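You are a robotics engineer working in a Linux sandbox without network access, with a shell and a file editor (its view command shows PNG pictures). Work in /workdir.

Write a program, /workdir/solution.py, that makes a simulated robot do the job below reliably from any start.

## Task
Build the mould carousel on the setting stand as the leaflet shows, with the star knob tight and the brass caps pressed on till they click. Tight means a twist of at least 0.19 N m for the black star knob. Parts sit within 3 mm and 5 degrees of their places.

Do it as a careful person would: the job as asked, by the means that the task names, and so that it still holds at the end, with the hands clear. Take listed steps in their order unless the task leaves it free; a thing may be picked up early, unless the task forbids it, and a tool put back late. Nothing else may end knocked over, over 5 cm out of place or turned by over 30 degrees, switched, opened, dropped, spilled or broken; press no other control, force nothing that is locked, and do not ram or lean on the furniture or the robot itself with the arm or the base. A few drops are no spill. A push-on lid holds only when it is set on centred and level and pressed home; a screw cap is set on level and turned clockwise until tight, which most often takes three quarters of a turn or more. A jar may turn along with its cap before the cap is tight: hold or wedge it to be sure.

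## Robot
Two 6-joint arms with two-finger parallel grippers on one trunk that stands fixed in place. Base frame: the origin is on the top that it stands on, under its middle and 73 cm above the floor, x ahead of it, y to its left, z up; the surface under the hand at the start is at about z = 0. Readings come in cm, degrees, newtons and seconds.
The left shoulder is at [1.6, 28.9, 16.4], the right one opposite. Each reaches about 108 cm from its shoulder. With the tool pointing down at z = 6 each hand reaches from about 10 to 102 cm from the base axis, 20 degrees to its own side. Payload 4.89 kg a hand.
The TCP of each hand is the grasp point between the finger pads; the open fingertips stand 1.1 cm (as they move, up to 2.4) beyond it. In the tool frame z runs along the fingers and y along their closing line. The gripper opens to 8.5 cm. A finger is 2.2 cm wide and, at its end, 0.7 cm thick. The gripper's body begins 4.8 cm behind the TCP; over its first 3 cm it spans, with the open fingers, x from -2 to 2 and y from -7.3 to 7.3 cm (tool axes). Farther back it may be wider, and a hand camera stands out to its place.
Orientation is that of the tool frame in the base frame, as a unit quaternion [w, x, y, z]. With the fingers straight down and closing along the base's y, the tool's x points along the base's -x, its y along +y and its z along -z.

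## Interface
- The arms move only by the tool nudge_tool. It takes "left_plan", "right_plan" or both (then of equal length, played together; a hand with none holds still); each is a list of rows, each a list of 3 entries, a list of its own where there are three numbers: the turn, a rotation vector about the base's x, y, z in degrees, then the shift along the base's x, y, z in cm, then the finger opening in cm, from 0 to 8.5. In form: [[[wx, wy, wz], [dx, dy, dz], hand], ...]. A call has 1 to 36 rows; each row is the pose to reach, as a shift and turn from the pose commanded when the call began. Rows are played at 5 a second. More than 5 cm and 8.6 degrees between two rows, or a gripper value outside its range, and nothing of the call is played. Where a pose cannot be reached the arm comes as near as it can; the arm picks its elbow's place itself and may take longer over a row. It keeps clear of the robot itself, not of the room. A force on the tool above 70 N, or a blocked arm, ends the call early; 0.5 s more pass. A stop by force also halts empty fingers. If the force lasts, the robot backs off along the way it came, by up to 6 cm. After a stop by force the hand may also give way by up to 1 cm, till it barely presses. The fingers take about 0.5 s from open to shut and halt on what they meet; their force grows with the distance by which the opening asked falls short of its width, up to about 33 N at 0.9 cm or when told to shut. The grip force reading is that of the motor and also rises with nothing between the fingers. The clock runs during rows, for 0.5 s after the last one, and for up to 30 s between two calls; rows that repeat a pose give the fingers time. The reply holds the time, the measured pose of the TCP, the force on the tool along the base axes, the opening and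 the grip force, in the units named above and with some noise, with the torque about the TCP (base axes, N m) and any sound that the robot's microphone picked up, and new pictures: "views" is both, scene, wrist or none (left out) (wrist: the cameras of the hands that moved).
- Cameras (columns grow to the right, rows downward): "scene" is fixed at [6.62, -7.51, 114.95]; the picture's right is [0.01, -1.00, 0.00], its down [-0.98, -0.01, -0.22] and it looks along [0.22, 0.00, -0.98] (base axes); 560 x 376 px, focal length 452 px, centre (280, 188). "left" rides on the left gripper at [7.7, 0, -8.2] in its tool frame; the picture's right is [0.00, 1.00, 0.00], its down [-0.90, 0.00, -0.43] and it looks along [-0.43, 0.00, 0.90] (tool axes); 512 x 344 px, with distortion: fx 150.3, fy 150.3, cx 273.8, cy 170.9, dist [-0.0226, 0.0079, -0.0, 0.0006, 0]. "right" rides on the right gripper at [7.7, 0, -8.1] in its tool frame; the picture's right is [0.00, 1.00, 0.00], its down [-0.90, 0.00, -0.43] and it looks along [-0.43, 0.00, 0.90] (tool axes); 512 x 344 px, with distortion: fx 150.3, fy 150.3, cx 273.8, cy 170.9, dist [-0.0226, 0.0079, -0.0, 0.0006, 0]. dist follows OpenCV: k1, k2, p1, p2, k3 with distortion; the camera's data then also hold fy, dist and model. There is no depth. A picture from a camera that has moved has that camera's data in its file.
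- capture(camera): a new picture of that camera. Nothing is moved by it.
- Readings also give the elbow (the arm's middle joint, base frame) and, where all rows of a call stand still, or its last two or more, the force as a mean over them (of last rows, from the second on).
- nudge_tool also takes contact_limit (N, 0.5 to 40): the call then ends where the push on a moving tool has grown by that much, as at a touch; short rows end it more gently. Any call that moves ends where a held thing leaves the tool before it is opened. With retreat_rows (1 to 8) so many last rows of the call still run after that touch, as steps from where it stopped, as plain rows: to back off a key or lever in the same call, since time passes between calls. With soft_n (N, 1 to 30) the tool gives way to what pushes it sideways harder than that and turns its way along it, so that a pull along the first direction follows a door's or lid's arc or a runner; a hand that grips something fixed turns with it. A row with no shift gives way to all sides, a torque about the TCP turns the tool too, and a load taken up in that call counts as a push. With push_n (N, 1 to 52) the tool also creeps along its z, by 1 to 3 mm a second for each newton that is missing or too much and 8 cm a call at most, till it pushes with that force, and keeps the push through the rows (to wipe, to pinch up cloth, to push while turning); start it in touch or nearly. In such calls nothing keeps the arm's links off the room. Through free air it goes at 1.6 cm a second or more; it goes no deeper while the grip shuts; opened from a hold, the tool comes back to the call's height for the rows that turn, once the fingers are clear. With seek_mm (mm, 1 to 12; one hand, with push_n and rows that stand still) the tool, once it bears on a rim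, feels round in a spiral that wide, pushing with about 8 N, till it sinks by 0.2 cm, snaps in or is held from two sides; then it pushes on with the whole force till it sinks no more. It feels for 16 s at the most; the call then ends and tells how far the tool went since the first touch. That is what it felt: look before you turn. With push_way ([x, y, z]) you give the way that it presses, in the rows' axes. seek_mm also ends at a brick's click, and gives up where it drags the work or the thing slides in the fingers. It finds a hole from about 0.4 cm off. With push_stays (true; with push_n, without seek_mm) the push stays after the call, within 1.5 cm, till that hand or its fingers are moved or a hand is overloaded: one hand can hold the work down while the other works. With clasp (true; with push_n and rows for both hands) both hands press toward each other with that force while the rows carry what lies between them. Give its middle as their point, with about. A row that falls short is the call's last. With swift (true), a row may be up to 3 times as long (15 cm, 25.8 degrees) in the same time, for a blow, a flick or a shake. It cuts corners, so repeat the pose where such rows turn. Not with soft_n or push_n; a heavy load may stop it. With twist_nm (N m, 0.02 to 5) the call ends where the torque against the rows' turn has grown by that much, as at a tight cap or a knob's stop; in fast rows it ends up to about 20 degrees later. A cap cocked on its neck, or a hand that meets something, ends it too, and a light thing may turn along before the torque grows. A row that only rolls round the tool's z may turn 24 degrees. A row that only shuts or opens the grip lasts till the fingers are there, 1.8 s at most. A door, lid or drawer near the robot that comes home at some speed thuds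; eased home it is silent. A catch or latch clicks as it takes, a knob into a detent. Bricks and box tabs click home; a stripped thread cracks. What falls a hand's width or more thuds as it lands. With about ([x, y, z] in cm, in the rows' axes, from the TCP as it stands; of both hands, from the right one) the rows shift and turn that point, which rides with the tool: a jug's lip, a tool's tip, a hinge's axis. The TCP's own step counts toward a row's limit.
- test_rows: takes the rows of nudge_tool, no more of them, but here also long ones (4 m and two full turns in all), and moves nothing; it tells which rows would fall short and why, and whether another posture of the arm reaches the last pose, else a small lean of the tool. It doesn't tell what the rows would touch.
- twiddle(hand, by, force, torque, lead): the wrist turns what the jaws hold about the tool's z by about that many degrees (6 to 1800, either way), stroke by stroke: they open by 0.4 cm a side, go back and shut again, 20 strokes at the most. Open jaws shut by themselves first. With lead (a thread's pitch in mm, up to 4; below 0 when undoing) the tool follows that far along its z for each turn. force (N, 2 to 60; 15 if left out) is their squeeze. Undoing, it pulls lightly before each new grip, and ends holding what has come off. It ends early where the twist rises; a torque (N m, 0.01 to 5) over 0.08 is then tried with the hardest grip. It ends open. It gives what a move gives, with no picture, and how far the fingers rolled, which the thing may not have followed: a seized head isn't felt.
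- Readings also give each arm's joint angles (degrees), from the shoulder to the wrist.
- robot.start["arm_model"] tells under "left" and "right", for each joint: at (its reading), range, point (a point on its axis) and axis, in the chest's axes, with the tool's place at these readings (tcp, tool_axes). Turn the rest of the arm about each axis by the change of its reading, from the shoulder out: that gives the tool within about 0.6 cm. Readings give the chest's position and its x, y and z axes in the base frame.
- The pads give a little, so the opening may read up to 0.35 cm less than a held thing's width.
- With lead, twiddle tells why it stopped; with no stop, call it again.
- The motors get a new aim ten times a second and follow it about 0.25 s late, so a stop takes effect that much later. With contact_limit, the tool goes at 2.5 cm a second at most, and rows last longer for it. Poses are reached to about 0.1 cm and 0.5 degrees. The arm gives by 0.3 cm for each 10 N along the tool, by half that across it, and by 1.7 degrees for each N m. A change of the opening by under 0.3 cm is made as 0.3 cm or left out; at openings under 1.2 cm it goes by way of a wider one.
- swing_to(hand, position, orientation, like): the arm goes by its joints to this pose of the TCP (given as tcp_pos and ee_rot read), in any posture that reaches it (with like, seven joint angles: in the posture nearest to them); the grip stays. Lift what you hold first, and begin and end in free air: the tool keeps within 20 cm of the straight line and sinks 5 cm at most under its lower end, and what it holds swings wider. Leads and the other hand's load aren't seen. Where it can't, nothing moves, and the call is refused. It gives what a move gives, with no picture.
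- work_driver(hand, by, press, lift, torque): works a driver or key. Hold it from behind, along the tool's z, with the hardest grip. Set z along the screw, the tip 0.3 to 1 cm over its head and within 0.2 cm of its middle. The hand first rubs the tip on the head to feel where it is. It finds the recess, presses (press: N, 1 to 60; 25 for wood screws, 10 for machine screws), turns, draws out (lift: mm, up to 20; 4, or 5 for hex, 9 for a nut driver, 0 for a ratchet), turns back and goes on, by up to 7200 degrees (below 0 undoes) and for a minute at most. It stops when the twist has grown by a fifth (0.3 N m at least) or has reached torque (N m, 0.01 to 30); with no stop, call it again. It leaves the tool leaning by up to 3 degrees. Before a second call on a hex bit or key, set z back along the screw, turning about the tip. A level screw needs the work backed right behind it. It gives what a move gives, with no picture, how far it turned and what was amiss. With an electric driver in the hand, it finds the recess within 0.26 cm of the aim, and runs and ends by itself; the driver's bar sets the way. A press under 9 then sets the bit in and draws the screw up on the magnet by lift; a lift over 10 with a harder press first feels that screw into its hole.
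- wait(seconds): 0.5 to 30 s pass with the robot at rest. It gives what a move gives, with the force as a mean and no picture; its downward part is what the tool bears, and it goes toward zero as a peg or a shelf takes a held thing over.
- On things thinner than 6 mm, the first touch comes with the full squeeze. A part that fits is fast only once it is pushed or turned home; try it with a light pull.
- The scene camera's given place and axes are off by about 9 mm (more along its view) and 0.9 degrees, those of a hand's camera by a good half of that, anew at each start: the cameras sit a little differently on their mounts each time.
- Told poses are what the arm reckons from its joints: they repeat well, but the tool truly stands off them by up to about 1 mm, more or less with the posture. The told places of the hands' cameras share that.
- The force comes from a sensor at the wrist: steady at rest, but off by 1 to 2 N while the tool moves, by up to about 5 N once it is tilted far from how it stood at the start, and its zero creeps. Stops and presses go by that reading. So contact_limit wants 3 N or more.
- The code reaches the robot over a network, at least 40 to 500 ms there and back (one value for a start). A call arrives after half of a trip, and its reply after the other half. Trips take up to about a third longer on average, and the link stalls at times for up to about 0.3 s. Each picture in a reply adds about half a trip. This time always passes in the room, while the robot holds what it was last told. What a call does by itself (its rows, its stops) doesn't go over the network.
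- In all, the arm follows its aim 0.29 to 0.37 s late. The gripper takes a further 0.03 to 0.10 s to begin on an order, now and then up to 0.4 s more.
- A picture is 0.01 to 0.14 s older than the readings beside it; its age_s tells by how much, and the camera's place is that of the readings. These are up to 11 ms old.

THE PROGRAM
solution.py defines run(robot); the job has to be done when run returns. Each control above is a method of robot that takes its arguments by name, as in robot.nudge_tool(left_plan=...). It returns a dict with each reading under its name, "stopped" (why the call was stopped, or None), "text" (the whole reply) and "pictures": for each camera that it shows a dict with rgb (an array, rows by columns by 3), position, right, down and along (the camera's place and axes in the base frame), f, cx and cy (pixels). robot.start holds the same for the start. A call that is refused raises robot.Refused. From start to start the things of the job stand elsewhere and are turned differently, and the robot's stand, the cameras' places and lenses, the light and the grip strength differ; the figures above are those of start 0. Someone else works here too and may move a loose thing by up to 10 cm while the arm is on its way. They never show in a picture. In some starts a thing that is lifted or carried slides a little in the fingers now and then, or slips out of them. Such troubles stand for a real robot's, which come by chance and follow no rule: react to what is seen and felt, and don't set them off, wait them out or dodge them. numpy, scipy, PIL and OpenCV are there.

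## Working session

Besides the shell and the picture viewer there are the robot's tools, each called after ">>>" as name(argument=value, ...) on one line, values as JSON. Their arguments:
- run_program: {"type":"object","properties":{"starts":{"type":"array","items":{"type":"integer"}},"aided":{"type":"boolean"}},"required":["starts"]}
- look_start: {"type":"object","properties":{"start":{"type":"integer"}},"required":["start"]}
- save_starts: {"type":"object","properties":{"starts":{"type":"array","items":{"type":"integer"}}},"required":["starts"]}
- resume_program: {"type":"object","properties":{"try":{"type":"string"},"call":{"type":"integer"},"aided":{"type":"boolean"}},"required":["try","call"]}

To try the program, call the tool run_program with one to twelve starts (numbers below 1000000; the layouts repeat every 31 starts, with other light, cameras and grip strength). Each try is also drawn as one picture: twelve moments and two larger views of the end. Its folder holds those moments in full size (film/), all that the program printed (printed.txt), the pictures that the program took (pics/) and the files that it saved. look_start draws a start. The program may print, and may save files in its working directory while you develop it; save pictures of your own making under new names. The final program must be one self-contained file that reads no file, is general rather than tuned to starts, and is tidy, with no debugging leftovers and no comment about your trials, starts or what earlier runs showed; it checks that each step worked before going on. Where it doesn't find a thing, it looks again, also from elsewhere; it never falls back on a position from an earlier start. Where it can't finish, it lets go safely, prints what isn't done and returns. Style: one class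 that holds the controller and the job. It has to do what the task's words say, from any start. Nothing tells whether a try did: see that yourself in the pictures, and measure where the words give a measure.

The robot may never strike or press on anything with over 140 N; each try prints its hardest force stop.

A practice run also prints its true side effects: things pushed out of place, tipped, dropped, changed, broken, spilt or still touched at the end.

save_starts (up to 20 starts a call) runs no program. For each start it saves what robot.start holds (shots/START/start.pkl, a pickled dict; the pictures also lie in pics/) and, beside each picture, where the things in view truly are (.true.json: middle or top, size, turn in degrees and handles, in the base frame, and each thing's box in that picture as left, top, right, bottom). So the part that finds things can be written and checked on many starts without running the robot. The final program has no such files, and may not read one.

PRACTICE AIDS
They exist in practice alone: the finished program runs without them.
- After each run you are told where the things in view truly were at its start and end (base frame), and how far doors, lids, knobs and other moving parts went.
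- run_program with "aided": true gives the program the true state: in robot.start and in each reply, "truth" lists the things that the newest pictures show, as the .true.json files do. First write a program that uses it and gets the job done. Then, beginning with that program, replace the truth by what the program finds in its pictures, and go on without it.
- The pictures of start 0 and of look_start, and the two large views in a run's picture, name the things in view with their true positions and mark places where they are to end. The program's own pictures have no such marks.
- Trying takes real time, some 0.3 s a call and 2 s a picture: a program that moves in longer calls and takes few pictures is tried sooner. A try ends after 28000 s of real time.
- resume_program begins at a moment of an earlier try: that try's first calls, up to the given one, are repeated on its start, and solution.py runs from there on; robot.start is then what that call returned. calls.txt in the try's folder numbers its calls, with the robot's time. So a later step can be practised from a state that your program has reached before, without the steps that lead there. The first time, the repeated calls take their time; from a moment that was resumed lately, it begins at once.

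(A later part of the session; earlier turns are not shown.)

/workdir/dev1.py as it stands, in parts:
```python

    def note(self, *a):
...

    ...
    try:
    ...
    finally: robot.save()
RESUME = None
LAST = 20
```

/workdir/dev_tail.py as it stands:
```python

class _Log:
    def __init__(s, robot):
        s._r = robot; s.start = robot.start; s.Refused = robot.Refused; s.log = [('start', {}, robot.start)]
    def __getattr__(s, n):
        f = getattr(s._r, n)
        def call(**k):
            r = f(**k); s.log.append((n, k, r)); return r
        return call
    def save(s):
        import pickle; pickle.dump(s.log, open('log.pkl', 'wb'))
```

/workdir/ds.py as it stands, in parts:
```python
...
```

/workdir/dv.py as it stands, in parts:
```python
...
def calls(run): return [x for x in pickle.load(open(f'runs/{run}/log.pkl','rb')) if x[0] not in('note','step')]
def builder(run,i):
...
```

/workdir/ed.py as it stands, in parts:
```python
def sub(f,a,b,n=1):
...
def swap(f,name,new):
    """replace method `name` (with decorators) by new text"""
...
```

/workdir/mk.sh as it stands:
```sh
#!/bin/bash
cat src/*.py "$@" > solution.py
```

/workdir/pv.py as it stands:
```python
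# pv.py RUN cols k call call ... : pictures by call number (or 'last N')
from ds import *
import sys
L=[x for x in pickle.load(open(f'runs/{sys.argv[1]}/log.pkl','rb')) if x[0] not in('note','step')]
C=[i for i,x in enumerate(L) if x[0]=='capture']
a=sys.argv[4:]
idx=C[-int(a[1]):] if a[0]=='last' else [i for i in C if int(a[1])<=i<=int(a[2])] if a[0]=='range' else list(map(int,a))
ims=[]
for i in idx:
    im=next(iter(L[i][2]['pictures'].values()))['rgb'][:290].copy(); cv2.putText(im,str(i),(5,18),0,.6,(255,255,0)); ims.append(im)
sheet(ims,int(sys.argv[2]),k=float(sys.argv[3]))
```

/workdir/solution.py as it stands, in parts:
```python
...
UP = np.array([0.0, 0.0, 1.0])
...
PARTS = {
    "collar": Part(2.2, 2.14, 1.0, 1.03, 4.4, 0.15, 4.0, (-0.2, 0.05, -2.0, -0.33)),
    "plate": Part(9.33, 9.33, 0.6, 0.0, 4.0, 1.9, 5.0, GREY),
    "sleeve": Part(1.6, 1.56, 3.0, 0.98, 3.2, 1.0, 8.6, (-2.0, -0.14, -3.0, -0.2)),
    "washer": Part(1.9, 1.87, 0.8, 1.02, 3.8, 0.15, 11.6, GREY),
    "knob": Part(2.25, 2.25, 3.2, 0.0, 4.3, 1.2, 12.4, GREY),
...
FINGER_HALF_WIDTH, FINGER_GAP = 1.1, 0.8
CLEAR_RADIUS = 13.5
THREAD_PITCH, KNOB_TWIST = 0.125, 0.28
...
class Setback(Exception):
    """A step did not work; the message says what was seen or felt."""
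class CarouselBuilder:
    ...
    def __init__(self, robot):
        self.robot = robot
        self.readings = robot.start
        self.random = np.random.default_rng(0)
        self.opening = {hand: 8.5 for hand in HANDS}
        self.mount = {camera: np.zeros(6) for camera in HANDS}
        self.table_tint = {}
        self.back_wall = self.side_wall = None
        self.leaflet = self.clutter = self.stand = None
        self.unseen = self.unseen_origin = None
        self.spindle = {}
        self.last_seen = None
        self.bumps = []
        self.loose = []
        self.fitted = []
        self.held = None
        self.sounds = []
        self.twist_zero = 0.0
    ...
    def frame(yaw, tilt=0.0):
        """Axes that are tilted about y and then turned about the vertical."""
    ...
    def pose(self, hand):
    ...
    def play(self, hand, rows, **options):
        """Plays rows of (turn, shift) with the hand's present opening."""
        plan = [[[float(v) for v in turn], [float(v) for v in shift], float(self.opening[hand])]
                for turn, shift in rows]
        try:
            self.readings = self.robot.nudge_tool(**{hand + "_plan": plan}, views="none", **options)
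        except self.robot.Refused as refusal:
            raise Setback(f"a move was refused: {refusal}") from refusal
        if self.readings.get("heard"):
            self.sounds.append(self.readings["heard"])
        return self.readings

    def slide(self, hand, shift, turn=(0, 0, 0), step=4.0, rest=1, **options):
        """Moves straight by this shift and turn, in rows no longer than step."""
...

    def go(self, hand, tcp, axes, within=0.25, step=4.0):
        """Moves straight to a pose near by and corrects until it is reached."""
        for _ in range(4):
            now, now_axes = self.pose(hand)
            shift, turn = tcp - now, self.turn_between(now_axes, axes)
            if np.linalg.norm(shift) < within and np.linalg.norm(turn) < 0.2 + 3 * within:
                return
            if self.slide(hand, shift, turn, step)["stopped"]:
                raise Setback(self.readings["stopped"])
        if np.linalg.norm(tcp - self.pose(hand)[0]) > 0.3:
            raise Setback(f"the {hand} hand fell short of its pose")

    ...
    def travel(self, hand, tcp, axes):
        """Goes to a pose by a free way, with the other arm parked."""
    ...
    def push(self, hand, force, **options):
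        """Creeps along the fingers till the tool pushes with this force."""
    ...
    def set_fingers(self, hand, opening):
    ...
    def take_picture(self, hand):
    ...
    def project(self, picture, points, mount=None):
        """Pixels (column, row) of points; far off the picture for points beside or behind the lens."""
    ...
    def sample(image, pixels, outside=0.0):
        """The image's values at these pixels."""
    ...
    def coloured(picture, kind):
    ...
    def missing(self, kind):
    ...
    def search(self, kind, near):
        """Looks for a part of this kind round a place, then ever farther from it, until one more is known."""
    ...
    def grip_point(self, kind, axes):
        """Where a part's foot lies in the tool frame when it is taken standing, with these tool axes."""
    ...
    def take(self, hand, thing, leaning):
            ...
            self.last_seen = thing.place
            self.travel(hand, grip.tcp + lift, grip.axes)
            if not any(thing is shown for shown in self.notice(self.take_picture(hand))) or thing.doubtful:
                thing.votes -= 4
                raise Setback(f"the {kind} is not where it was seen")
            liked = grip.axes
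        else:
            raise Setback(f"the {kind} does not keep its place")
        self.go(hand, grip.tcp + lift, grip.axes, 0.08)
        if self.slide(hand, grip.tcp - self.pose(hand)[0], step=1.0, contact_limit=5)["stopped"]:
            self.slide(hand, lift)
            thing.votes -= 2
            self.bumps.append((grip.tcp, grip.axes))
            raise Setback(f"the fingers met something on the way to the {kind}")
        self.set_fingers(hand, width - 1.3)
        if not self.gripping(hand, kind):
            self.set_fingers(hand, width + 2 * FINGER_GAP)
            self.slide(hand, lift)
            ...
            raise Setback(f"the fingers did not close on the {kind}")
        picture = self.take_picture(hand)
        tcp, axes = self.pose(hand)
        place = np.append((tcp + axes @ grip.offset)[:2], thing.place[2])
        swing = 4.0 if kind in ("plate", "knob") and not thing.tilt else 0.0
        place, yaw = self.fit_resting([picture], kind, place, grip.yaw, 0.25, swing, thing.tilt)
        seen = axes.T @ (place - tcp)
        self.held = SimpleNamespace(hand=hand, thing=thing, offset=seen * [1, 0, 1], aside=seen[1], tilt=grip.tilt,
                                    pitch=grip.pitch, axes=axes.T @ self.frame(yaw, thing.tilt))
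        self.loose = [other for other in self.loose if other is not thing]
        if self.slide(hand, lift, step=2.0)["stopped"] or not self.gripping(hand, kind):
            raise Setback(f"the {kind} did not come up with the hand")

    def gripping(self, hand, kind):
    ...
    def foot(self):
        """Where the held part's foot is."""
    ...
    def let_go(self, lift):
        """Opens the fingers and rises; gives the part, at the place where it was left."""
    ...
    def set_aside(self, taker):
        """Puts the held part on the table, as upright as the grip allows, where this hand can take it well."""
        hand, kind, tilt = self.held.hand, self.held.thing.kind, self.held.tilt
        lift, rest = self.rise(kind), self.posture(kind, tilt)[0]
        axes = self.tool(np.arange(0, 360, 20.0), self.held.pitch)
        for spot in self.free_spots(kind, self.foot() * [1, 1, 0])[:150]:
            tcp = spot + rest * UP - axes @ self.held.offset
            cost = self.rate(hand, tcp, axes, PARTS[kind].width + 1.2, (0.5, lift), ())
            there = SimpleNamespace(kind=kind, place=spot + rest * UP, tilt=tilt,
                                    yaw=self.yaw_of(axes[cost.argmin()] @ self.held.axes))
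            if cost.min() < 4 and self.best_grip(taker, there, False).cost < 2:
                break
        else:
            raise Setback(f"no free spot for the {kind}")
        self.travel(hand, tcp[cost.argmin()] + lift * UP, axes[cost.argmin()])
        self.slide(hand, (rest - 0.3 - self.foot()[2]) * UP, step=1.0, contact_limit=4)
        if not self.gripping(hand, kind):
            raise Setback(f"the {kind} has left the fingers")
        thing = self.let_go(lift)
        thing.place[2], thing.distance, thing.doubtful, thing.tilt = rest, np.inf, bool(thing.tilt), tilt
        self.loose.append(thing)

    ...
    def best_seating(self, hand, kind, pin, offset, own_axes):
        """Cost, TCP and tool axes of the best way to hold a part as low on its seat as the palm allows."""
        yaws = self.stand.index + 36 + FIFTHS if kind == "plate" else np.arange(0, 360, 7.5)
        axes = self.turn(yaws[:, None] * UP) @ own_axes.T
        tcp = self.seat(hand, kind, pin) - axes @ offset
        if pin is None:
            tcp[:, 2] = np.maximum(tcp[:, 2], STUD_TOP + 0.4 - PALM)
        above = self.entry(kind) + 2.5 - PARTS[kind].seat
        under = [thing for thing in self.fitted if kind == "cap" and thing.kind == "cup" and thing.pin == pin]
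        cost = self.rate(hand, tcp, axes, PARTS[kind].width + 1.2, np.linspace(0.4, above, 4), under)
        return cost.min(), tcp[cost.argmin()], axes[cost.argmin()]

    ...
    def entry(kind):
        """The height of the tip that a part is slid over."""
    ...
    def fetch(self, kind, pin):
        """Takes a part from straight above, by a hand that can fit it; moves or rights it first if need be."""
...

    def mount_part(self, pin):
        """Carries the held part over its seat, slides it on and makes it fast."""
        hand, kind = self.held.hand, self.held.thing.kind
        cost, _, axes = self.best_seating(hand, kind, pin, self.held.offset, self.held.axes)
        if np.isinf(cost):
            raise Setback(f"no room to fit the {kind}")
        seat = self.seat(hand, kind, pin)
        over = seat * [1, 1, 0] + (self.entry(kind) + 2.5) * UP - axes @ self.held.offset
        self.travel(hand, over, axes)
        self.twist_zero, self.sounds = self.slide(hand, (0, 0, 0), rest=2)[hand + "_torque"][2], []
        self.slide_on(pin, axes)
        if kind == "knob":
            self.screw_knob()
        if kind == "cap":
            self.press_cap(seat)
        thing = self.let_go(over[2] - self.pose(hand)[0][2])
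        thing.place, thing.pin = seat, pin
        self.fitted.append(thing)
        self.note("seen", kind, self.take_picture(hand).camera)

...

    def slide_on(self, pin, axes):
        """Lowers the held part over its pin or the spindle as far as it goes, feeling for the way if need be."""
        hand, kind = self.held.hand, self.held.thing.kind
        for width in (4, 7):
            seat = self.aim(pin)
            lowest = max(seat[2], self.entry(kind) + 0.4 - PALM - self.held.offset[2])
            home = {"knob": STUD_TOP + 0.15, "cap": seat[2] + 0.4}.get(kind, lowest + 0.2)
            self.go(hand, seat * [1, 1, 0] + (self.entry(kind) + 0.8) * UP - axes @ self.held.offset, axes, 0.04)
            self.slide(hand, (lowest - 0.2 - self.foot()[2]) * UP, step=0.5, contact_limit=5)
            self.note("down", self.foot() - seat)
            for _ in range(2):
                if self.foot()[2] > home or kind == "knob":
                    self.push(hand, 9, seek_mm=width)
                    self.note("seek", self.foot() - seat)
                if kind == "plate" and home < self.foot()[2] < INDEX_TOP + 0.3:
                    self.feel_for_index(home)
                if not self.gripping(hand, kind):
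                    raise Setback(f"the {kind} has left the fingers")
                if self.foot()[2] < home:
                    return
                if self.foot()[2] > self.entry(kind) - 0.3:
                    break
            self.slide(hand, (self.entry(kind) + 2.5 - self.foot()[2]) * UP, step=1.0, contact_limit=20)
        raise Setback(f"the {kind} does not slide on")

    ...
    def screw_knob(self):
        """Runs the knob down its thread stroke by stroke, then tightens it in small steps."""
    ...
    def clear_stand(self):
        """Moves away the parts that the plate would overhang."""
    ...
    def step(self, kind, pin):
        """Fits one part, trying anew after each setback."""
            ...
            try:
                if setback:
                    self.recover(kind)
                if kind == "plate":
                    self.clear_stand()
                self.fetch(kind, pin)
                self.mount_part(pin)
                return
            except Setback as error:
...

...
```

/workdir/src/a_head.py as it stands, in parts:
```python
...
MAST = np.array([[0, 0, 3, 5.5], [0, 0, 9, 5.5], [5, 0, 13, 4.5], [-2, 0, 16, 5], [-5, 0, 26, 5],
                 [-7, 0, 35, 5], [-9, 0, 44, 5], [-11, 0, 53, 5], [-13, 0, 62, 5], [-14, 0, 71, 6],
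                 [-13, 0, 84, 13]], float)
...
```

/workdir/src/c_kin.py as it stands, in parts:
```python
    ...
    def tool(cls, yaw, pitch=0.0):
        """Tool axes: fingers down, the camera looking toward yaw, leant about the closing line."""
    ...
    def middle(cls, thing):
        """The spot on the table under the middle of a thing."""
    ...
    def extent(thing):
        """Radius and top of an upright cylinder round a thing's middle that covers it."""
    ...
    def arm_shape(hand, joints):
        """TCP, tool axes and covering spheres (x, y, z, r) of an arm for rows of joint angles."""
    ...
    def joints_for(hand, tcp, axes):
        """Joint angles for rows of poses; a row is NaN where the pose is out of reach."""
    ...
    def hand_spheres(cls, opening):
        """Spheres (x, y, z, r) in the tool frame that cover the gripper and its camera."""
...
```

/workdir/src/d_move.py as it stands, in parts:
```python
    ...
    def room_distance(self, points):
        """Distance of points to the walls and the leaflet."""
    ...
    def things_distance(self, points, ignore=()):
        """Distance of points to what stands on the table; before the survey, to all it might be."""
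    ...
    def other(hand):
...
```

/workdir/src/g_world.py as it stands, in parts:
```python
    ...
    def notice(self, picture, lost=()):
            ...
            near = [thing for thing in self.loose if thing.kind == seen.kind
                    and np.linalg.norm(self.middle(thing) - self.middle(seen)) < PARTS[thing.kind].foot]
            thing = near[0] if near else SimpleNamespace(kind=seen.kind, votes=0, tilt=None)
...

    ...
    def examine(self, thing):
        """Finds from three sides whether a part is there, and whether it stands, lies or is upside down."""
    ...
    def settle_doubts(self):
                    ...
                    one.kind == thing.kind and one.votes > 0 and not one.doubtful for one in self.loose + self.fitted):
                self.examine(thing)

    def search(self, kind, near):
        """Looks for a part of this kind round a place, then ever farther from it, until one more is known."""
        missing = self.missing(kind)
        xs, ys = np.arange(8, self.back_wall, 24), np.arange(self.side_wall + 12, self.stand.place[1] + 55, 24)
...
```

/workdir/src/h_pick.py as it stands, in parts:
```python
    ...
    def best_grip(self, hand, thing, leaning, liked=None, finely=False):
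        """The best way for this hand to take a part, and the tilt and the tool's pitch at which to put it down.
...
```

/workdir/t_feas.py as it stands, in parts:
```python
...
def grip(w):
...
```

View /workdir/runs/014_start17/film.png

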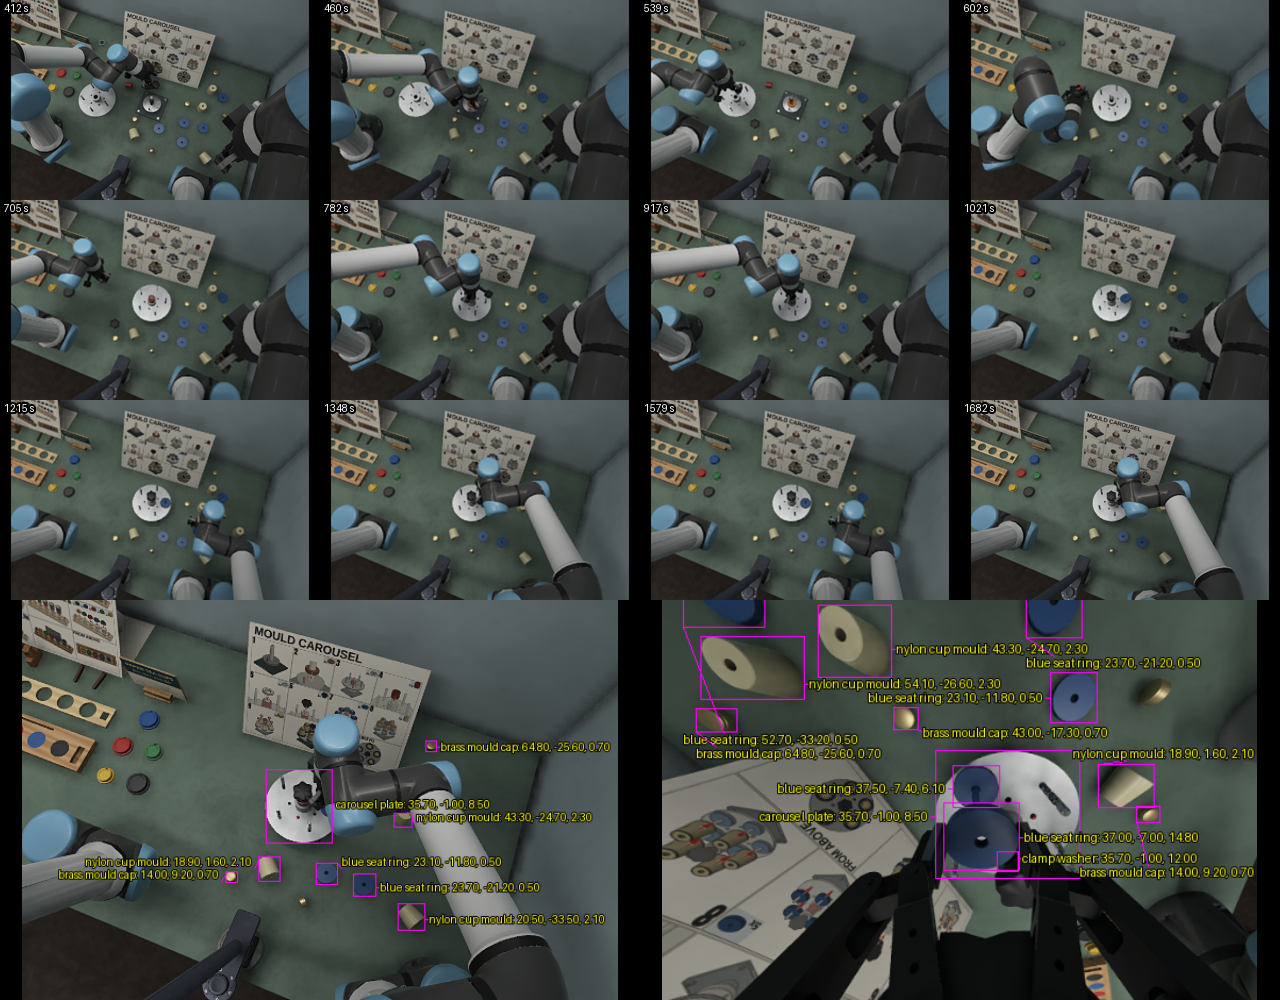

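```bash
cd /workdir && python3 lg.py 014_start17 a 147:166 | cut -c1-230; python3 - <<'EOF'
from dv import *
L=calls('014_start17')
for i,(n,k,r) in enumerate(L):
    if r.get('stopped') and 'as much as was asked' not in r['stopped']: print(i,{a:v for a,v in k.items() if 'plan' not in a},r['stopped'][:140], [l for l in r['text'].split('\n') if 'hardest' in l])
EOF
python3 lg.py 014_start17 a 128:146 | cut -c1-230
```

```text
  n seen knob left
  s 5 ('ring', 0) 147
148 942s l nudg 9 {} [ 34.04 -28.61   6.47] [-0.4 -0.4  0.1] [ 0.05 -0.03 -0.01] 6.8 
150 944s l nudg 2 {} [ 34.16 -28.52   6.46] [-0.2  0.   0.2] [-0.02  0.   -0.01] 6.8 
151 945s l nudg 2 {} [ 34.05 -28.57   6.44] [-0.1  0.1 -0.3] [-0.02  0.02 -0.01] 6.8 
152 948s l nudg 6 {'contact_limit': 5} [ 34.1  -28.44   2.25] [0.2 0.2 0. ] [-0.04  0.04  0.01] 6.8 
153 950s l nudg 2 {} [ 34.1  -28.44   2.25] [0.3 0.  0.2] [-0.01  0.02  0.  ] 5.04 
155 953s l nudg 4 {} [ 34.1  -28.47   6.46] [-0.4 -0.3 -0.3] [ 0.04 -0.03 -0.02] 5.04 
156 956s l nudg 9 {} [37.78 -7.17 16.79] [-0.4  0.1 -0.8] [-0.03 -0.04 -0.01] 5.04 
157 957s l nudg 3 {} [37.78 -7.19 16.78] [-0.2  0.1 -0.6] [-0.02 -0.02 -0.01] 5.04 
  n slip ring -0.02 [-0.03  0.    2.25] 0.02
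  n aim [0.02 0.   5.  ] -0.3
159 960s l nudg 2 {} [37.68 -7.29 15.1 ] [-0.8 -0.8  0.1] [-0.02  0.01  0.  ] 3.93  2 : the held thing left the tool
  n SETBACK stopped in row 2 (left hand): the held thing left the tool; the commanded pose is now the measured one
160 961s l nudg 2 {} [37.68 -7.3  15.1 ] [0. 0. 0.] [-0.01  0.02  0.  ] 6.4 
161 966s l nudg 15 {} [37.67 -7.3  20.97] [-0.7  0.  -0.3] [-0.01 -0.08 -0.03] 6.4 
163 972s l nudg 20 {} [37.74 -7.27 21.02] [-0.3 -0.4 -0.4] [ 0.04 -0.02 -0.01] 6.4 
164 976s l nudg 13 {} [37.66 -7.28 21.  ] [-0.1 -0.3  0. ] [ 0.04  0.   -0.01] 6.4 
166 981s l nudg 14 {} [37.68 -7.35 20.98] [ 0.1  0.  -0.3] [-0.02  0.04 -0.02] 6.4 
131 {'views': 'none', 'push_n': 5, 'twist_nm': 0.11} stopped in row 23 (left hand): the torque grew by the amount asked; the commanded pose is now the measured one ['hardest press of base, trunk or arm so far: 78 N']
159 {'views': 'none'} stopped in row 2 (left hand): the held thing left the tool; the commanded pose is now the measured one ['hardest press of base, trunk or arm so far: 78 N']
227 {'views': 'none', 'push_n': 9, 'seek_mm': 7} stopped in row 3 (right hand): it sank and bears again, or is held from two sides; the commanded pose is now the measured one ['hardest press of base, trunk or arm so far: 78 N']
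228 {'views': 'none', 'push_n': 9, 'seek_mm': 7} stopped in row 3 (right hand): it sank and bears again, or is held from two sides; the commanded pose is now the measured one ['hardest press of base, trunk or arm so far: 78 N']
231 {'views': 'none', 'contact_limit': 4} stopped in row 6 (right hand): the force on the tool passed its limit at 70 N (the readings are from after the stop); the commanded pose is  ['hardest press of base, trunk or arm so far: 78 N', 'stops so far: 1, the hardest at 70 N']
250 {'views': 'none', 'push_n': 9, 'seek_mm': 4} stopped in row 3 (right hand): it sank and bears again, or is held from two sides; the commanded pose is now the measured one ['hardest press of base, trunk or arm so far: 78 N', 'stops so far: 1, the hardest at 70 N']
251 {'views': 'none', 'push_n': 9, 'seek_mm': 4} stopped in row 3 (right hand): it sank and bears again, or is held from two sides; the commanded pose is now the measured one ['hardest press of base, trunk or arm so far: 78 N', 'stops so far: 1, the hardest at 70 N']
259 {'views': 'none', 'push_n': 9, 'seek_mm': 7} stopped in row 3 (right hand): it sank and bears again, or is held from two sides; the commanded pose is now the measured one ['hardest press of base, trunk or arm so far: 78 N', 'stops so far: 1, the hardest at 70 N']
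260 {'views': 'none', 'push_n': 9, 'seek_mm': 7} stopped in row 3 (right hand): it sank and bears again, or is held from two sides; the commanded pose is now the measured one ['hardest press of base, trunk or arm so far: 78 N', 'stops so far: 1, the hardest at 70 N']
282 {'views': 'none', 'push_n': 9, 'seek_mm': 4} stopped in row 3 (right hand): it sank and bears again, or is held from two sides; the commanded pose is now the measured one ['hardest press of base, trunk or arm so far: 78 N', 'stops so far: 1, the hardest at 70 N']
283 {'views': 'none', 'push_n': 9, 'seek_mm': 4} stopped in row 3 (right hand): it sank and bears again, or is held from two sides; the commanded pose is now the measured one ['hardest press of base, trunk or arm so far: 78 N', 'stops so far: 1, the hardest at 70 N']
292 {'views': 'none', 'push_n': 9, 'seek_mm': 7} stopped in row 3 (right hand): it sank and bears again, or is held from two sides; the commanded pose is now the measured one ['hardest press of base, trunk or arm so far: 78 N', 'stops so far: 1, the hardest at 70 N']
313 {'views': 'none', 'push_n': 9, 'seek_mm': 4} stopped in row 3 (right hand): it sank and bears again, or is held from two sides; the commanded pose is now the measured one ['hardest press of base, trunk or arm so far: 78 N', 'stops so far: 1, the hardest at 70 N']
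314 {'views': 'none', 'push_n': 9, 'seek_mm': 4} stopped in row 3 (right hand): it sank and bears again, or is held from two sides; the commanded pose is now the measured one ['hardest press of base, trunk or arm so far: 78 N', 'stops so far: 1, the hardest at 70 N']
319 {'views': 'none', 'push_n': 9, 'seek_mm': 7} stopped in row 3 (right hand): it sank and bears again, or is held from two sides; the commanded pose is now the measured one ['hardest press of base, trunk or arm so far: 78 N', 'stops so far: 1, the hardest at 70 N']
320 {'views': 'none', 'push_n': 9, 'seek_mm': 7} stopped in row 3 (right hand): it sank and bears again, or is held from two sides; the commanded pose is now the measured one ['hardest press of base, trunk or arm so far: 78 N', 'stops so far: 1, the hardest at 70 N']
341 {'views': 'none', 'push_n': 9, 'seek_mm': 4} stopped in row 3 (right hand): it sank and bears again, or is held from two sides; the commanded pose is now the measured one ['hardest press of base, trunk or arm so far: 78 N', 'stops so far: 1, the hardest at 70 N']
342 {'views': 'none', 'push_n': 9, 'seek_mm': 4} stopped in row 3 (right hand): it sank and bears again, or is held from two sides; the commanded pose is now the measured one ['hardest press of base, trunk or arm so far: 78 N', 'stops so far: 1, the hardest at 70 N']
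374 {'views': 'none', 'push_n': 9, 'seek_mm': 4} stopped in row 3 (right hand): it sank and bears again, or is held from two sides; the commanded pose is now the measured one ['hardest press of base, trunk or arm so far: 78 N', 'stops so far: 1, the hardest at 70 N']
382 {'views': 'none', 'push_n': 9, 'seek_mm': 7} stopped in row 3 (right hand): it sank and bears again, or is held from two sides; the commanded pose is now the measured one ['hardest press of base, trunk or arm so far: 78 N', 'stops so far: 1, the hardest at 70 N']
128 902s l nudg 2 {} [35.8  -0.96 15.98] [-0.3 -0.4  0.6] [ 0.05 -0.01 -0.01] 5.67 
129 904s l nudg 2 {} [35.7  -1.02 16.01] [-0.6 -0.3  0.2] [ 0.03 -0.05  0.  ] 5.71 
130 905s l nudg 2 {} [35.69 -1.02 16.03] [-0.9  0.1  0.9] [-0.02 -0.07  0.  ] 4.33 
131 912s l nudg 32 {'push_n': 5, 'twist_nm': 0.11} [35.71 -0.94 15.92] [0.1 0.2 0.9] [-0.01 -0.05 -0.14] 4.33  23 : the torque grew by the amount asked
132 914s l nudg 4 {} [35.71 -0.94 15.92] [-0.6  0.4  0.1] [-0.05 -0.05 -0.13] 4.33 
  n twist -0.13
133 915s l nudg 2 {} [35.71 -0.94 15.92] [-0.3  0.2  0.2] [-0.07 -0.01  0.17] 4.33 
134 917s l nudg 4 {} [35.71 -0.94 15.92] [-0.4  0.3  0.1] [-0.07 -0.05  0.17] 4.33 
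  n twist 0.17
135 919s l nudg 2 {} [35.72 -0.94 15.92] [-0.5 -0.2  0.2] [ 0.   -0.05  0.2 ] 4.33 
136 920s l nudg 4 {} [35.72 -0.94 15.92] [-0.2  0.   0. ] [-0.01 -0.01  0.2 ] 4.33 
  n twist 0.2
137 922s l nudg 2 {} [35.72 -0.94 15.92] [-0.4 -0.2  0. ] [ 0.   -0.04  0.23] 4.33 
138 924s l nudg 4 {} [35.72 -0.94 15.92] [-0.5 -0.2  0.3] [ 0.02 -0.05  0.24] 4.33 
  n twist 0.24
139 925s l nudg 2 {} [35.72 -0.94 15.92] [-0.4 -0.6  0.1] [ 0.04 -0.05  0.26] 4.33 
140 927s l nudg 4 {} [35.72 -0.94 15.92] [-0.6 -0.4  0.2] [ 0.02 -0.06  0.28] 4.33 
  n twist 0.28
141 928s l nudg 2 {} [35.72 -0.94 15.92] [-0.7 -0.6  0.4] [ 0.05 -0.08  0.29] 4.33 
142 930s l nudg 4 {} [35.72 -0.94 15.92] [-0.6 -0.7  0.4] [ 0.07 -0.06  0.25] 4.33 
  n twist 0.25
143 932s l nudg 2 {} [35.72 -0.94 15.92] [ 0.  -0.6  0.1] [0.06 0.03 0.34] 4.33 
144 934s l nudg 4 {} [35.72 -0.94 15.92] [-0.6 -0.9  0.2] [ 0.09 -0.04  0.34] 4.33 
  n twist 0.34
  n tight 1560 13.16 [35.7  -0.94 12.5 ]
145 936s l nudg 2 {} [35.72 -0.94 15.91] [-0.2 -0.1  0.1] [ 0.01  0.   -0.01] 5.48 
146 937s l nudg 3 {} [35.7  -0.94 19.09] [-0.8  0.2  0.4] [-0.04 -0.1  -0.02] 5.48 
```

```bash
cd /workdir && python3 lg.py 014_start17 a 226:240 | cut -c1-250; python3 - <<'EOF'
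from dv import *
L=calls('014_start17')
print(L[231][1]); print(L[231][2]['text']); print(L[230][2]['right_joint angles'])
EOF
python3 pv.py 014_start17 2 1 226 235
```

```text
226 1185s r nudg 16 {'contact_limit': 5} [37.43 -7.34 10.06] [ 0.5  0.4 -1.1] [ 0.02  0.02 -0.02] 5.04  12 : the force on the tool changed 
  n down [0.06 0.12 2.3 ]
227 1195s r nudg 3 {'push_n': 9, 'seek_mm': 7} [37.74 -7.15  8.42] [0.6 0.6 1.7] [-0.06  0.02 -0.03] 5.04  touch: [0.32, 0.22, -0.07]  3 : it sank and bears again
  n seek [0.37 0.28 0.66]
228 1200s r nudg 3 {'push_n': 9, 'seek_mm': 7} [37.7  -7.25  8.39] [-0.1  1.2  0.9] [-0.02 -0.02 -0.02] 5.04  touch: [-0.05, -0.1, 0.01]  3 : it sank and bears again
  n seek [0.33 0.2  0.63]
229 1205s r nudg 10 {'contact_limit': 20} [37.69 -7.28 16.59] [-0.1  0.2 -0.8] [-0.01  0.   -0.03] 5.04 
  n SETBACK the ring does not slide on
230 1208s r nudg 12 {} [ 31.95 -26.71   6.44] [ 0.7  0.3 -0.7] [-0.05  0.11  0.  ] 5.04 
231 1212s r nudg 6 {'contact_limit': 4} [ 31.97 -26.69   2.16] [ 0.8  0.1 -0.5] [0.02 0.07 0.  ] 5.04 stops so far: 1, the hardest at 70 N  6 : the force on the tool passed its limit at 70 N (the readings are from after the stop)
232 1213s r nudg 2 {} [ 31.95 -26.7    2.11] [ 0.2  0.  -0.5] [ 0.    0.04 -0.01] 6.45 stops so far: 1, the hardest at 70 N
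233 1215s r nudg 3 {} [ 31.94 -26.7    6.37] [ 0.2  0.5 -0.5] [-0.06  0.04 -0.03] 6.45 stops so far: 1, the hardest at 70 N
234 1217s r nudg 2 {} [ 32.05 -26.65   6.44] [ 0.7  0.5 -0.5] [-0.07  0.11 -0.03] 6.85 stops so far: 1, the hardest at 70 N
236 1219s r nudg 2 {} [ 31.87 -26.86   6.47] [ 0.3  0.1 -0.3] [-0.01  0.05 -0.03] 6.85 stops so far: 1, the hardest at 70 N
237 1221s r nudg 2 {} [ 31.76 -26.81   6.45] [ 0.  -0.4  0.5] [ 0.06  0.02 -0.02] 6.85 stops so far: 1, the hardest at 70 N
238 1224s r nudg 6 {'contact_limit': 5} [ 31.75 -26.77   2.25] [ 0.1 -0.2 -0.2] [ 0.05  0.02 -0.01] 6.85 stops so far: 1, the hardest at 70 N
239 1225s r nudg 2 {} [ 31.75 -26.77   2.25] [-3.2  0.2  6.2] [-0.03  0.05 -0.01] 5.0 stops so far: 1, the hardest at 70 N
{'right_plan': [[[0.0, 0.0, 0.0], [-0.0, -0.0, -0.915894112935704], 3.9000000000000004], [[0.0, 0.0, 0.0], [-0.0, -0.0, -1.831788225871408], 3.9000000000000004], [[0.0, 0.0, 0.0], [-0.0, -0.0, -2.747682338807112], 3.9000000000000004], [[0.0, 0.0, 0.0], [-0.0, -0.0, -3.663576451742816], 3.9000000000000004], [[0.0, 0.0, 0.0], [-0.0, -0.0, -4.57947056467852], 3.9000000000000004], [[0.0, 0.0, 0.0], [-0.0, -0.0, -4.57947056467852], 3.9000000000000004]], 'views': 'none', 'contact_limit': 4}
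time: 1211.5
left_tcp_pos: [13.49, 28.62, 68.45]
left_ee_rot: [0.002, 0.511, 0.86, 0.0]
left_ft_force: [-0.2, 0.0, 0.3]
left_torque: [-0.01, 0.0, -0.01]
left_gripper_width: 6.4
left_grip_force: 0.1
left_joint angles: [-0.4, -22.1, 0.0, 42.0, 20.1, 89.9, -61.8]
left_elbow: [-10.0, 41.2, 55.81]
right_tcp_pos: [31.97, -26.69, 2.16]
right_ee_rot: [-0.001, 0.0, 1.0, 0.001]
right_ft_force: [0.8, 0.1, -0.5]
right_torque: [0.02, 0.07, 0.0]
right_gripper_width: 5.04
right_grip_force: 24.6
right_joint angles: [4.1, -7.2, 0.0, 152.4, 145.0, 89.9, 4.1]
right_elbow: [0.58, -41.69, 58.6]
right joints allow a turn about the tool's z of: [170.0, -180.0]
chest position: [0.0, 0.01, 16.38]
chest axes: [[1.0, 0.0, 0.0001], [0.0, 1.0, 0.0], [-0.0001, 0.0, 1.0]]
hardest press of base, trunk or arm so far: 78 N
stops so far: 1, the hardest at 70 N
stopped in row 6 (right hand): the force on the tool passed its limit at 70 N (the readings are from after the stop); the commanded pose is now the measured one
[3.9, -16.1, 0.0, 148.8, 132.4, 89.8, 4.0]Traceback (most recent call last):
  File "/workdir/pv.py", line 10, in <module>
    im=next(iter(L[i][2]['pictures'].values()))['rgb'][:290].copy(); cv2.putText(im,str(i),(5,18),0,.6,(255,255,0)); ims.append(im)
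       ~~~~^^^^^^^^^^^^^^^^^^^^^^^^^^^^^^^^^^^^
StopIteration
```

```bash
cd /workdir && cat > tmp/p.py <<'EOF'
from ed import *
sub('d_move','''    def go(self, hand''','''    def lower(self, hand, depth):
        """Goes down by this depth, slowest at both ends; tells whether something was met."""
        shares = (1 - np.cos(np.linspace(0, np.pi, int(np.clip(10 + 2.5 * depth, 6, 35))))) / 2
        rows = [((0, 0, 0), -depth * share * UP) for share in [*shares[1:], 1]]
        return bool(self.play(hand, rows, contact_limit=5)["stopped"])

    def go(self, hand''')
sub('h_pick','''if self.slide(hand, grip.tcp - self.pose(hand)[0], step=1.0, contact_limit=5)["stopped"]:''','''if self.lower(hand, self.pose(hand)[0][2] - grip.tcp[2]):''')
sub('h_pick','self.go(hand, grip.tcp + lift, grip.axes, 0.08)','self.go(hand, grip.tcp + lift, grip.axes, 0.1)')
sub('h_pick','''        self.slide(hand, (rest - 0.3 - self.foot()[2]) * UP, step=1.0, contact_limit=4)
''','''        self.lower(hand, self.foot()[2] - rest + 0.1)
''')
swap('i_fit','mount_part','''
    def carry(self, pin):
        """Carries the held part over its seat; gives the tool axes that suit the seat."""
        hand, kind = self.held.hand, self.held.thing.kind
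        cost, _, axes = self.best_seating(hand, kind, pin, self.held.offset, self.held.axes)
        if np.isinf(cost):
            raise Setback(f"no room to fit the {kind}")
        self.held.seating = axes
        self.hover(pin)

    def hover(self, pin):
        hand, kind, axes = self.held.hand, self.held.thing.kind, self.held.seating
        over = self.seat(hand, kind, pin) * [1, 1, 0] + (self.entry(kind) + HOVER) * UP
        self.travel(hand, over - axes @ self.held.offset, axes)
        self.twist_zero = self.slide(hand, (0, 0, 0), rest=2)[hand + "_torque"][2]

    def fasten(self, pin):
        """Makes the held part fast on its seat, if it is of such a kind, and lets go of it."""
        hand, kind = self.held.hand, self.held.thing.kind
        if kind == "knob":
            self.screw_knob()
        if kind == "cap":
            self.press_cap()
        thing = self.let_go(self.entry(kind) + HOVER - self.foot()[2])
        thing.place, thing.pin = self.seat(hand, kind, pin), pin
        self.fitted.append(thing)
        self.note("seen", kind, self.take_picture(hand).camera)
''')
sub('i_fit',"carry(self, pin):\n        \"\"\"Carries the held part over its seat; gives the tool axes that suit the seat.","carry(self, pin):\n        \"\"\"Carries the held part over its seat, with the hand turned as suits the seat.")
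sub('i_fit','above = self.entry(kind) + 2.5 -','above = self.entry(kind) + HOVER -')
sub('a_head','CLEAR_RADIUS = 13.5','CLEAR_RADIUS, HOVER = 13.5, 2.5')
sub('i_fit','''    def slide_on(self, pin, axes):''','''    def slide_on(self, pin):''')
sub('i_fit','''        hand, kind = self.held.hand, self.held.thing.kind
        for width in (4, 7):''','''        hand, kind, axes = self.held.hand, self.held.thing.kind, self.held.seating
        for width in (4, 7):''')
sub('i_fit','''            self.slide(hand, (lowest - 0.2 - self.foot()[2]) * UP, step=0.5, contact_limit=5)
''','''            self.lower(hand, self.foot()[2] - max(lowest - 0.1, home - 0.35))
''')
sub('i_fit','(self.entry(kind) + 2.5 - self.foot()[2]) * UP, step=1.0','(self.entry(kind) + HOVER - self.foot()[2]) * UP, step=1.0')
swap('i_fit','press_cap','''
    def press_cap(self):
        """Presses the held cap till it clicks, or till it withstands a light pull."""
        for force in (24, 34):
            sound = self.push(self.held.hand, force).get("heard")
            self.note("press", self.foot(), sound)
            if sound:
                return
        if not self.holds_fast():
            raise Setback("the cap does not click")

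    def holds_fast(self):
        """Tries the held part with a light pull, which takes it off its seat if it is loose."""
        hand, rise = self.held.hand, self.entry(self.held.thing.kind) + HOVER - self.foot()[2]
        self.slide(hand, 0.1 * UP, rest=2)
        return rise > 1 and bool(self.slide(hand, rise * UP, step=0.2, contact_limit=6)["stopped"])
''')
sub('d_move','''        if self.readings.get("heard"):
            self.sounds.append(self.readings["heard"])
''','''        self.clicked |= self.readings.get("heard") == "snap"
''')
sub('i_fit','''            sound = self.push(self.held.hand, force).get("heard")
            self.note("press", self.foot(), sound)
            if sound:
''','''            self.push(self.held.hand, force)
            self.note("press", self.foot(), self.clicked)
            if self.clicked:
''')
sub('b_class','self.sounds = []','self.clicked = False')
sub('i_fit','''        self.held.seating = axes
''','''        self.held.seating, self.clicked = axes, False
''')
sub('h_pick','pitch=grip.pitch, axes=axes.T @ self.frame(yaw, thing.tilt))','pitch=grip.pitch, axes=axes.T @ self.frame(yaw, thing.tilt), seating=None)')
swap('i_fit','recover','''
    def find_on_seat(self, pin):
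        """Tells whether the part that left the fingers has slid onto its seat, and if so takes hold of it again."""
        hand, kind, axes = self.held.hand, self.held.thing.kind, self.held.seating
        part, seat = PARTS[kind], self.seat(hand, kind, pin)
        self.held.offset = self.grip_point(kind, axes)
        self.hover(pin)
        if kind == "collar":
            picture = self.take_picture(hand)
            face = self.project(picture, self.face(SimpleNamespace(kind=kind, place=seat, yaw=0.0, tilt=0)))
            return self.sample(self.coloured(picture, kind), face).mean() > 0.7
        if not self.lower(hand, self.foot()[2] - seat[2] - {"knob": 0.6}.get(kind, 0.1)):
            self.set_fingers(hand, part.width - 1.3)
            if self.gripping(hand, kind):
                return True
            self.set_fingers(hand, part.width + 1.2)
        self.slide(hand, (self.entry(kind) + HOVER - self.foot()[2]) * UP, step=2.0)
        return False

    def recover(self, kind, pin):
        """After a setback: puts down what is held or looks for what is lost; tells whether it is on its seat."""
        if self.held is not None:
            hand, kind, self.last_seen = self.held.hand, self.held.thing.kind, self.foot()
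            near_seat = self.held.seating is not None and np.linalg.norm(
                (self.foot() - self.seat(hand, kind, pin))[:2]) < 6
            if self.gripping(hand, kind):
                if near_seat and self.holds_fast():
                    return True
                self.set_aside(hand)
                return False
            self.set_fingers(hand, PARTS[kind].width + 1.2)
            if near_seat and self.find_on_seat(pin):
                return True
            self.held = None
        if self.missing(kind) > 0:
            self.search(kind, self.stand.place if self.last_seen is None else self.last_seen)
        return False
''')
sub('i_fit','''                if setback:
                    self.recover(kind)
                if kind == "plate":
                    self.clear_stand()
                self.fetch(kind, pin)
                self.mount_part(pin)
''','''                if not (setback and self.recover(kind, pin)):
                    if kind == "plate":
                        self.clear_stand()
                    self.fetch(kind, pin)
                    self.carry(pin)
                    self.slide_on(pin)
                self.fasten(pin)
''')
EOF
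PYTHONPATH=. python3 tmp/p.py; ./mk.sh dev1.py dev_tail.py; python3 -c "import solution"; sed -i 's/^RESUME = None/RESUME = ("014_start17",5)/' solution.py; sed -n '357,358p' runs/014_start17/calls.txt
```

```text
357 937.7 s capture
358 941.5 s nudge_tool
```

>>> resume_program(try="014_start17", call=357)

```text
start 17: the program ran to its end; ended at 2116 s after 449 calls; force stops 0; side effects: none; picture: runs/015_start17/film.png
truly, at the start (base frame, cm): bronze thrust collar middle [45.0, 31.5, 0.5], turned -154.0 degrees; carousel plate middle [28.9, 26.3, 3.5], turned 97.0 degrees; red spacer sleeve middle [44.4, 10.4, 1.5], turned 43.0 degrees; clamp washer middle [59.7, 38.4, 0.4], turned -94.0 degrees; blue seat ring middle [34.1, -28.6, 0.5], turned -107.0 degrees; nylon cup mould middle [43.3, -24.7, 2.3], turned -11.0 degrees; blue seat ring middle [23.7, -21.2, 0.5], turned 115.0 degrees; nylon cup mould middle [54.1, -26.6, 2.3], turned -177.0 degrees; blue seat ring middle [25.9, -8.5, 0.5], turned -115.0 degrees; nylon cup mould middle [19.7, -35.8, 2.3], turned 141.0 degrees; blue seat ring middle [33.1, -18.9, 0.5], turned 47.0 degrees; nylon cup mould middle [46.2, -7.5, 2.3], turned 0.0 degrees; blue seat ring middle [52.7, -33.2, 0.5], turned 93.0 degrees; nylon cup mould middle [37.9, -44.8, 2.3], turned 93.0 degrees; brass mould cap middle [64.8, -25.6, 0.7], turned 171.0 degrees; brass mould cap middle [43.0, -17.3, 0.7], turned -25.0 degrees
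truly, at the end (base frame, cm): carousel plate middle [35.7, -1.0, 8.5], turned 56.0 degrees; red spacer sleeve middle [35.7, -1.0, 10.1], turned -87.0 degrees; clamp washer middle [35.7, -1.0, 12.0], turned -49.0 degrees; blue seat ring middle [37.9, -7.2, 6.1], turned -75.0 degrees; nylon cup mould middle [42.3, -0.8, 8.8], turned -1.0 degrees; blue seat ring middle [42.3, -0.8, 6.1], turned 130.0 degrees; nylon cup mould middle [38.0, -7.3, 8.8], turned -177.0 degrees; blue seat ring middle [30.5, -5.0, 6.1], turned -95.0 degrees; nylon cup mould middle [37.6, 5.3, 8.8], turned -62.0 degrees; blue seat ring middle [37.6, 5.3, 6.1], turned 40.0 degrees; nylon cup mould middle [30.5, -5.0, 8.8], turned 154.0 degrees; blue seat ring middle [30.3, 2.7, 6.1], turned 130.0 degrees; nylon cup mould middle [30.3, 2.7, 8.8], turned 126.0 degrees; brass mould cap middle [42.3, -0.8, 11.8], turned 147.0 degrees; brass mould cap middle [38.0, -7.2, 11.8], turned 23.0 degrees; brass mould cap middle [37.6, 5.3, 11.8], turned 60.0 degrees
Traceback (most recent call last):
  File "solution.py", line 1516, in run
    keep(i); b.step(*STEPS[i])
             ~~~~~~^^^^^^^^^^^
  File "solution.py", line 1500, in step
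    raise setback
  File "solution.py", line 1492, in step
    self.fetch(kind, pin)
    ~~~~~~~~~~^^^^^^^^^^^
  File "solution.py", line 1275, in fetch
    raise Setback(f"no room to take the {kind}")
<run_path>.Setback: no room to take the cap
```

```bash
cd /workdir && python3 sm.py 015; python3 lg.py 015_start17 n | grep -v " n seen\| n slip\| n aim" | cut -c1-200 | head -90; python3 - <<'EOF'
from dv import *
b,L=builder('015_start17',19)
for t in b.loose: print(vars(t))
EOF
```

```text
015_start17 step 19 calls 449 seeks 6 slips
  #79 step9: the ring did not come up with the hand
  #243 step14: the cup did not come up with the hand
  #407 step19: no room to take the cap
  #414 step19: no room to take the cap
  #421 step19: no room to take the cap
  #428 step19: no room to take the cap
  #435 step19: no room to take the cap
  #442 step19: no room to take the cap
  #449 step19: no room to take the cap
   PRINT 1492, in step /     self.fetch(kind, pin) /     ~~~~~~~~~~^^^^^^^^^^^ /   File "solution.py", line 1275, in fetch /     raise Setback(f"no room to take the {kind}") / <run_path>.Setback: no room to take the cap
  s 5 ('ring', 0) 0
  n down [-0.07  0.    0.01]
  s 6 ('ring', 1) 17
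  n down [ 0.01 -0.    6.17]
  n seek [-0.11  0.04 -0.03]
  s 7 ('ring', 2) 36
  n down [-0.01 -0.03  6.32]
  n seek [-0.11  0.16 -0.1 ]
  s 8 ('ring', 3) 54
  n down [ 0.   -0.    6.31]
  n seek [-0.14  0.02 -0.03]
  s 9 ('ring', 4) 72
79 1126s l nudg 4 {} [ 23.1  -11.66   6.48] [ 0.1 -0.1 -0.1] [ 0.    0.02 -0.03] 3.89  4 : the held thing left the tool
  n SETBACK the ring did not come up with the hand
  n examined ring [ 23.29 -11.59   0.  ] -0.0 0 3 [1.79]
  n down [-0.04 -0.    6.36]
  n seek [ 0.    0.17 -0.18]
  s 10 ('cup', 0) 107
  n examined cap [14.98 -9.47  1.3 ] 135.74 90 3 [1.28 1.72 1.34]
  n down [0.05 0.01 0.02]
  s 11 ('cup', 1) 132
  n down [-0.07  0.01  0.01]
  s 12 ('cup', 2) 150
  n examined cup [ 25.97 -32.81   0.  ] -0.0 0 3 [2.43 1.11 1.38]
  n down [-0.07  0.09 -0.13]
  s 13 ('cup', 3) 187
  n down [-0.02  0.01  0.28]
  n seek [-0.29 -0.08  0.22]
  n seek [-0.11  0.01  0.15]
  s 14 ('cup', 4) 219
  n examined cup [13.64  0.84  2.29] 37.65 95.5 3 [1.16 2.17 1.2 ]
243 1573s l nudg 4 {} [16.99  3.56  9.18] [-0.6 -0.1 -1.3] [-0.05  0.02  0.  ] 2.75  4 : the held thing left the tool
  n SETBACK the cup did not come up with the hand
  n examined cup [19.72  5.28  4.6 ] -0.0 180 3 [1.1  1.19 2.32]
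  n examined cup [34.95 21.21  2.29] 139.22 95.5 3 [1.   2.11 1.02]
  n examined cup [35.03 21.29  0.  ] -0.0 0 3 [2.4  1.23 1.27]
  n down [-0.05  0.02  0.01]
  s 15 ('cap', 0) 307
  n down [-0.02  0.04  0.14]
  n press [37.98 -7.34 10.66] True
  s 16 ('cap', 1) 326
  n down [-0.03  0.01  0.17]
  n press [42.37 -0.7  10.75] True
  s 17 ('cap', 2) 342
  n down [0.01 0.12 0.16]
  n press [37.61  5.47 10.75] True
  s 18 ('cap', 3) 363
  n examined cap [ 37.92 -32.85   0.  ] -0.0 0 3 [2.24 1.62 2.03]
  n down [0.03 0.02 0.14]
  n press [30.2   2.81 10.72] True
  s 19 ('cap', 4) 398
  n SETBACK no room to take the cap
  n SETBACK no room to take the cap
  n SETBACK no room to take the cap
  n SETBACK no room to take the cap
  n SETBACK no room to take the cap
  n SETBACK no room to take the cap
  n SETBACK no room to take the cap
{'kind': 'cap', 'place': array([14.98, -9.47,  1.3 ]), 'yaw': np.float64(135.743715625), 'distance': 20.0, 'votes': 5, 'tilt': 90, 'doubtful': False}
{'kind': 'cap', 'votes': 1, 'tilt': 0, 'distance': np.float64(27.87863251134089), 'doubtful': True, 'place': array([ 13.96, -10.25,   0.  ]), 'yaw': np.float64(-0.0)}
```

```bash
cd /workdir && cat > why.py <<'EOF'
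from dv import *
def parts(self,hand,joints,opening,ignore):
    tcp, axes, arm = self.arm_shape(hand, joints)
    def placed(spheres, origin, frame):
        centres = origin[:, None] + np.einsum("nij,kj->nki", frame, spheres[:, :3])
        return np.dstack([centres, np.broadcast_to(spheres[:, 3], centres.shape[:2])])
    def apart(a, b):
        between = np.linalg.norm(a[:, :, None, :3] - b[:, None, :, :3], axis=-1)
        return (between - a[:, :, None, 3] - b[:, None, :, 3]).min((1, 2))
    shape = self.hand_spheres(opening); gripper=placed(shape,tcp,axes)
    ot,oa,oarm=self.arm_shape(self.other(hand), S.PARKED)
    nb=np.hstack([oarm, placed(self.hand_spheres(8.5), ot, oa), S.MAST[None]])
    moving, front = np.hstack([arm[:, 4:], gripper]), np.hstack([arm[:, 28:], gripper])
    bulky=np.hstack([arm[:,21:],gripper[:,shape[:,3]>1]])
    w=(self.room_distance(moving[..., :3]) - moving[..., 3]); t=(self.things_distance(front[..., :3], ignore) - front[..., 3])
    return np.array([w.min(1),w.argmin(1)+4,t.min(1),t.argmin(1)+28,(bulky[..., 2] - bulky[..., 3]).min(1),(bulky[..., 2] - bulky[..., 3]).argmin(1)+21,apart(moving, nb),apart(front[:, 10:], arm[:, :18]),apart(gripper, arm[:, 21:32])]).T
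EOF
python3 - <<'EOF'
from why import *
b,L=builder('015_start17',19); b.readings=L[397][2]
t=b.loose[0]
for h in S.HANDS:
  for turn in (0,180):
    for p in (-30,0,30,60):
        A=b.tool(t.yaw+turn,p); tcp=b.middle(t)+.6*S.UP-A[:,2]*2.3
        J=b.joints_for(h,tcp,A)
        print(h,turn,p,parts(b,h,J,4.2,[t])[0] if np.isfinite(J).all() else '-')
b.loose=b.loose[:1]
print([b.best_grip(h,t,True).cost for h in S.HANDS])
EOF
```

```text
left 0 -30 [25.66 85.   -0.51 50.    3.45 59.    6.19 28.19 14.26]
left 0 0 [31.08 71.   -0.53 53.    4.66 47.    4.52 23.56 12.88]
left 0 30 [31.42 71.   -0.5  53.    3.7  52.   -3.58 16.88 10.25]
left 0 60 [31.51 65.   -0.4  53.   -2.26 32.   -6.08 12.74  7.21]
left 180 -30 [31.42 47.   -0.5  65.    3.45 59.   -4.32 16.88 10.25]
left 180 0 [31.08 47.   -0.53 65.    4.66 47.   -2.67 23.56 12.79]
left 180 30 [25.67 32.   -0.51 68.    3.7  47.    4.29 28.19 13.43]
left 180 60 [16.03 32.   -0.54 68.    1.61 47.    8.79 28.6  13.51]
right 0 -30 [ 6.34 21.   -0.51 50.    3.45 59.   10.44  6.93 15.7 ]
right 0 0 [ 6.31 18.   -0.53 53.    4.66 47.    4.52 11.09 10.29]
right 0 30 [ 7.61  4.   -0.5  53.    3.7  52.   -3.58 17.46  4.35]
right 0 60 [ 6.33  4.   -0.4  53.    1.61 52.   -6.08 23.53  1.06]
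right 180 -30 [ 7.61  4.   -0.5  65.    3.45 59.   -4.32 17.46  8.99]
right 180 0 [ 6.31 18.   -0.53 65.    4.66 47.   -2.67 11.09 13.08]
right 180 30 [ 6.34 21.   -0.51 68.    3.7  47.    4.29  6.93 16.7 ]
right 180 60 [ 8.85 34.   -0.54 68.    1.61 47.   10.86  8.52 17.74]
[np.float64(11.077377867498898), np.float64(11.35983091110564)]
```

```bash
cd /workdir && cat > tmp/p.py <<'EOF'
from ed import *
sub('g_world','''self.middle(seen)) < PARTS[thing.kind].foot]''','''self.middle(seen)) < 1.6 * PARTS[thing.kind].foot]''')
sub('g_world','''                self.examine(thing)
''','''                self.examine(thing)
        sure = [thing for thing in self.loose if thing.votes > 0 and not thing.doubtful]
        self.loose = sure + [thing for thing in self.loose if all(
            np.linalg.norm(self.middle(thing) - self.middle(one)) > self.extent(one)[0] + 1 for one in sure)]
''')
EOF
PYTHONPATH=. python3 tmp/p.py; ./mk.sh dev1.py dev_tail.py
```

```text
(no output)
```

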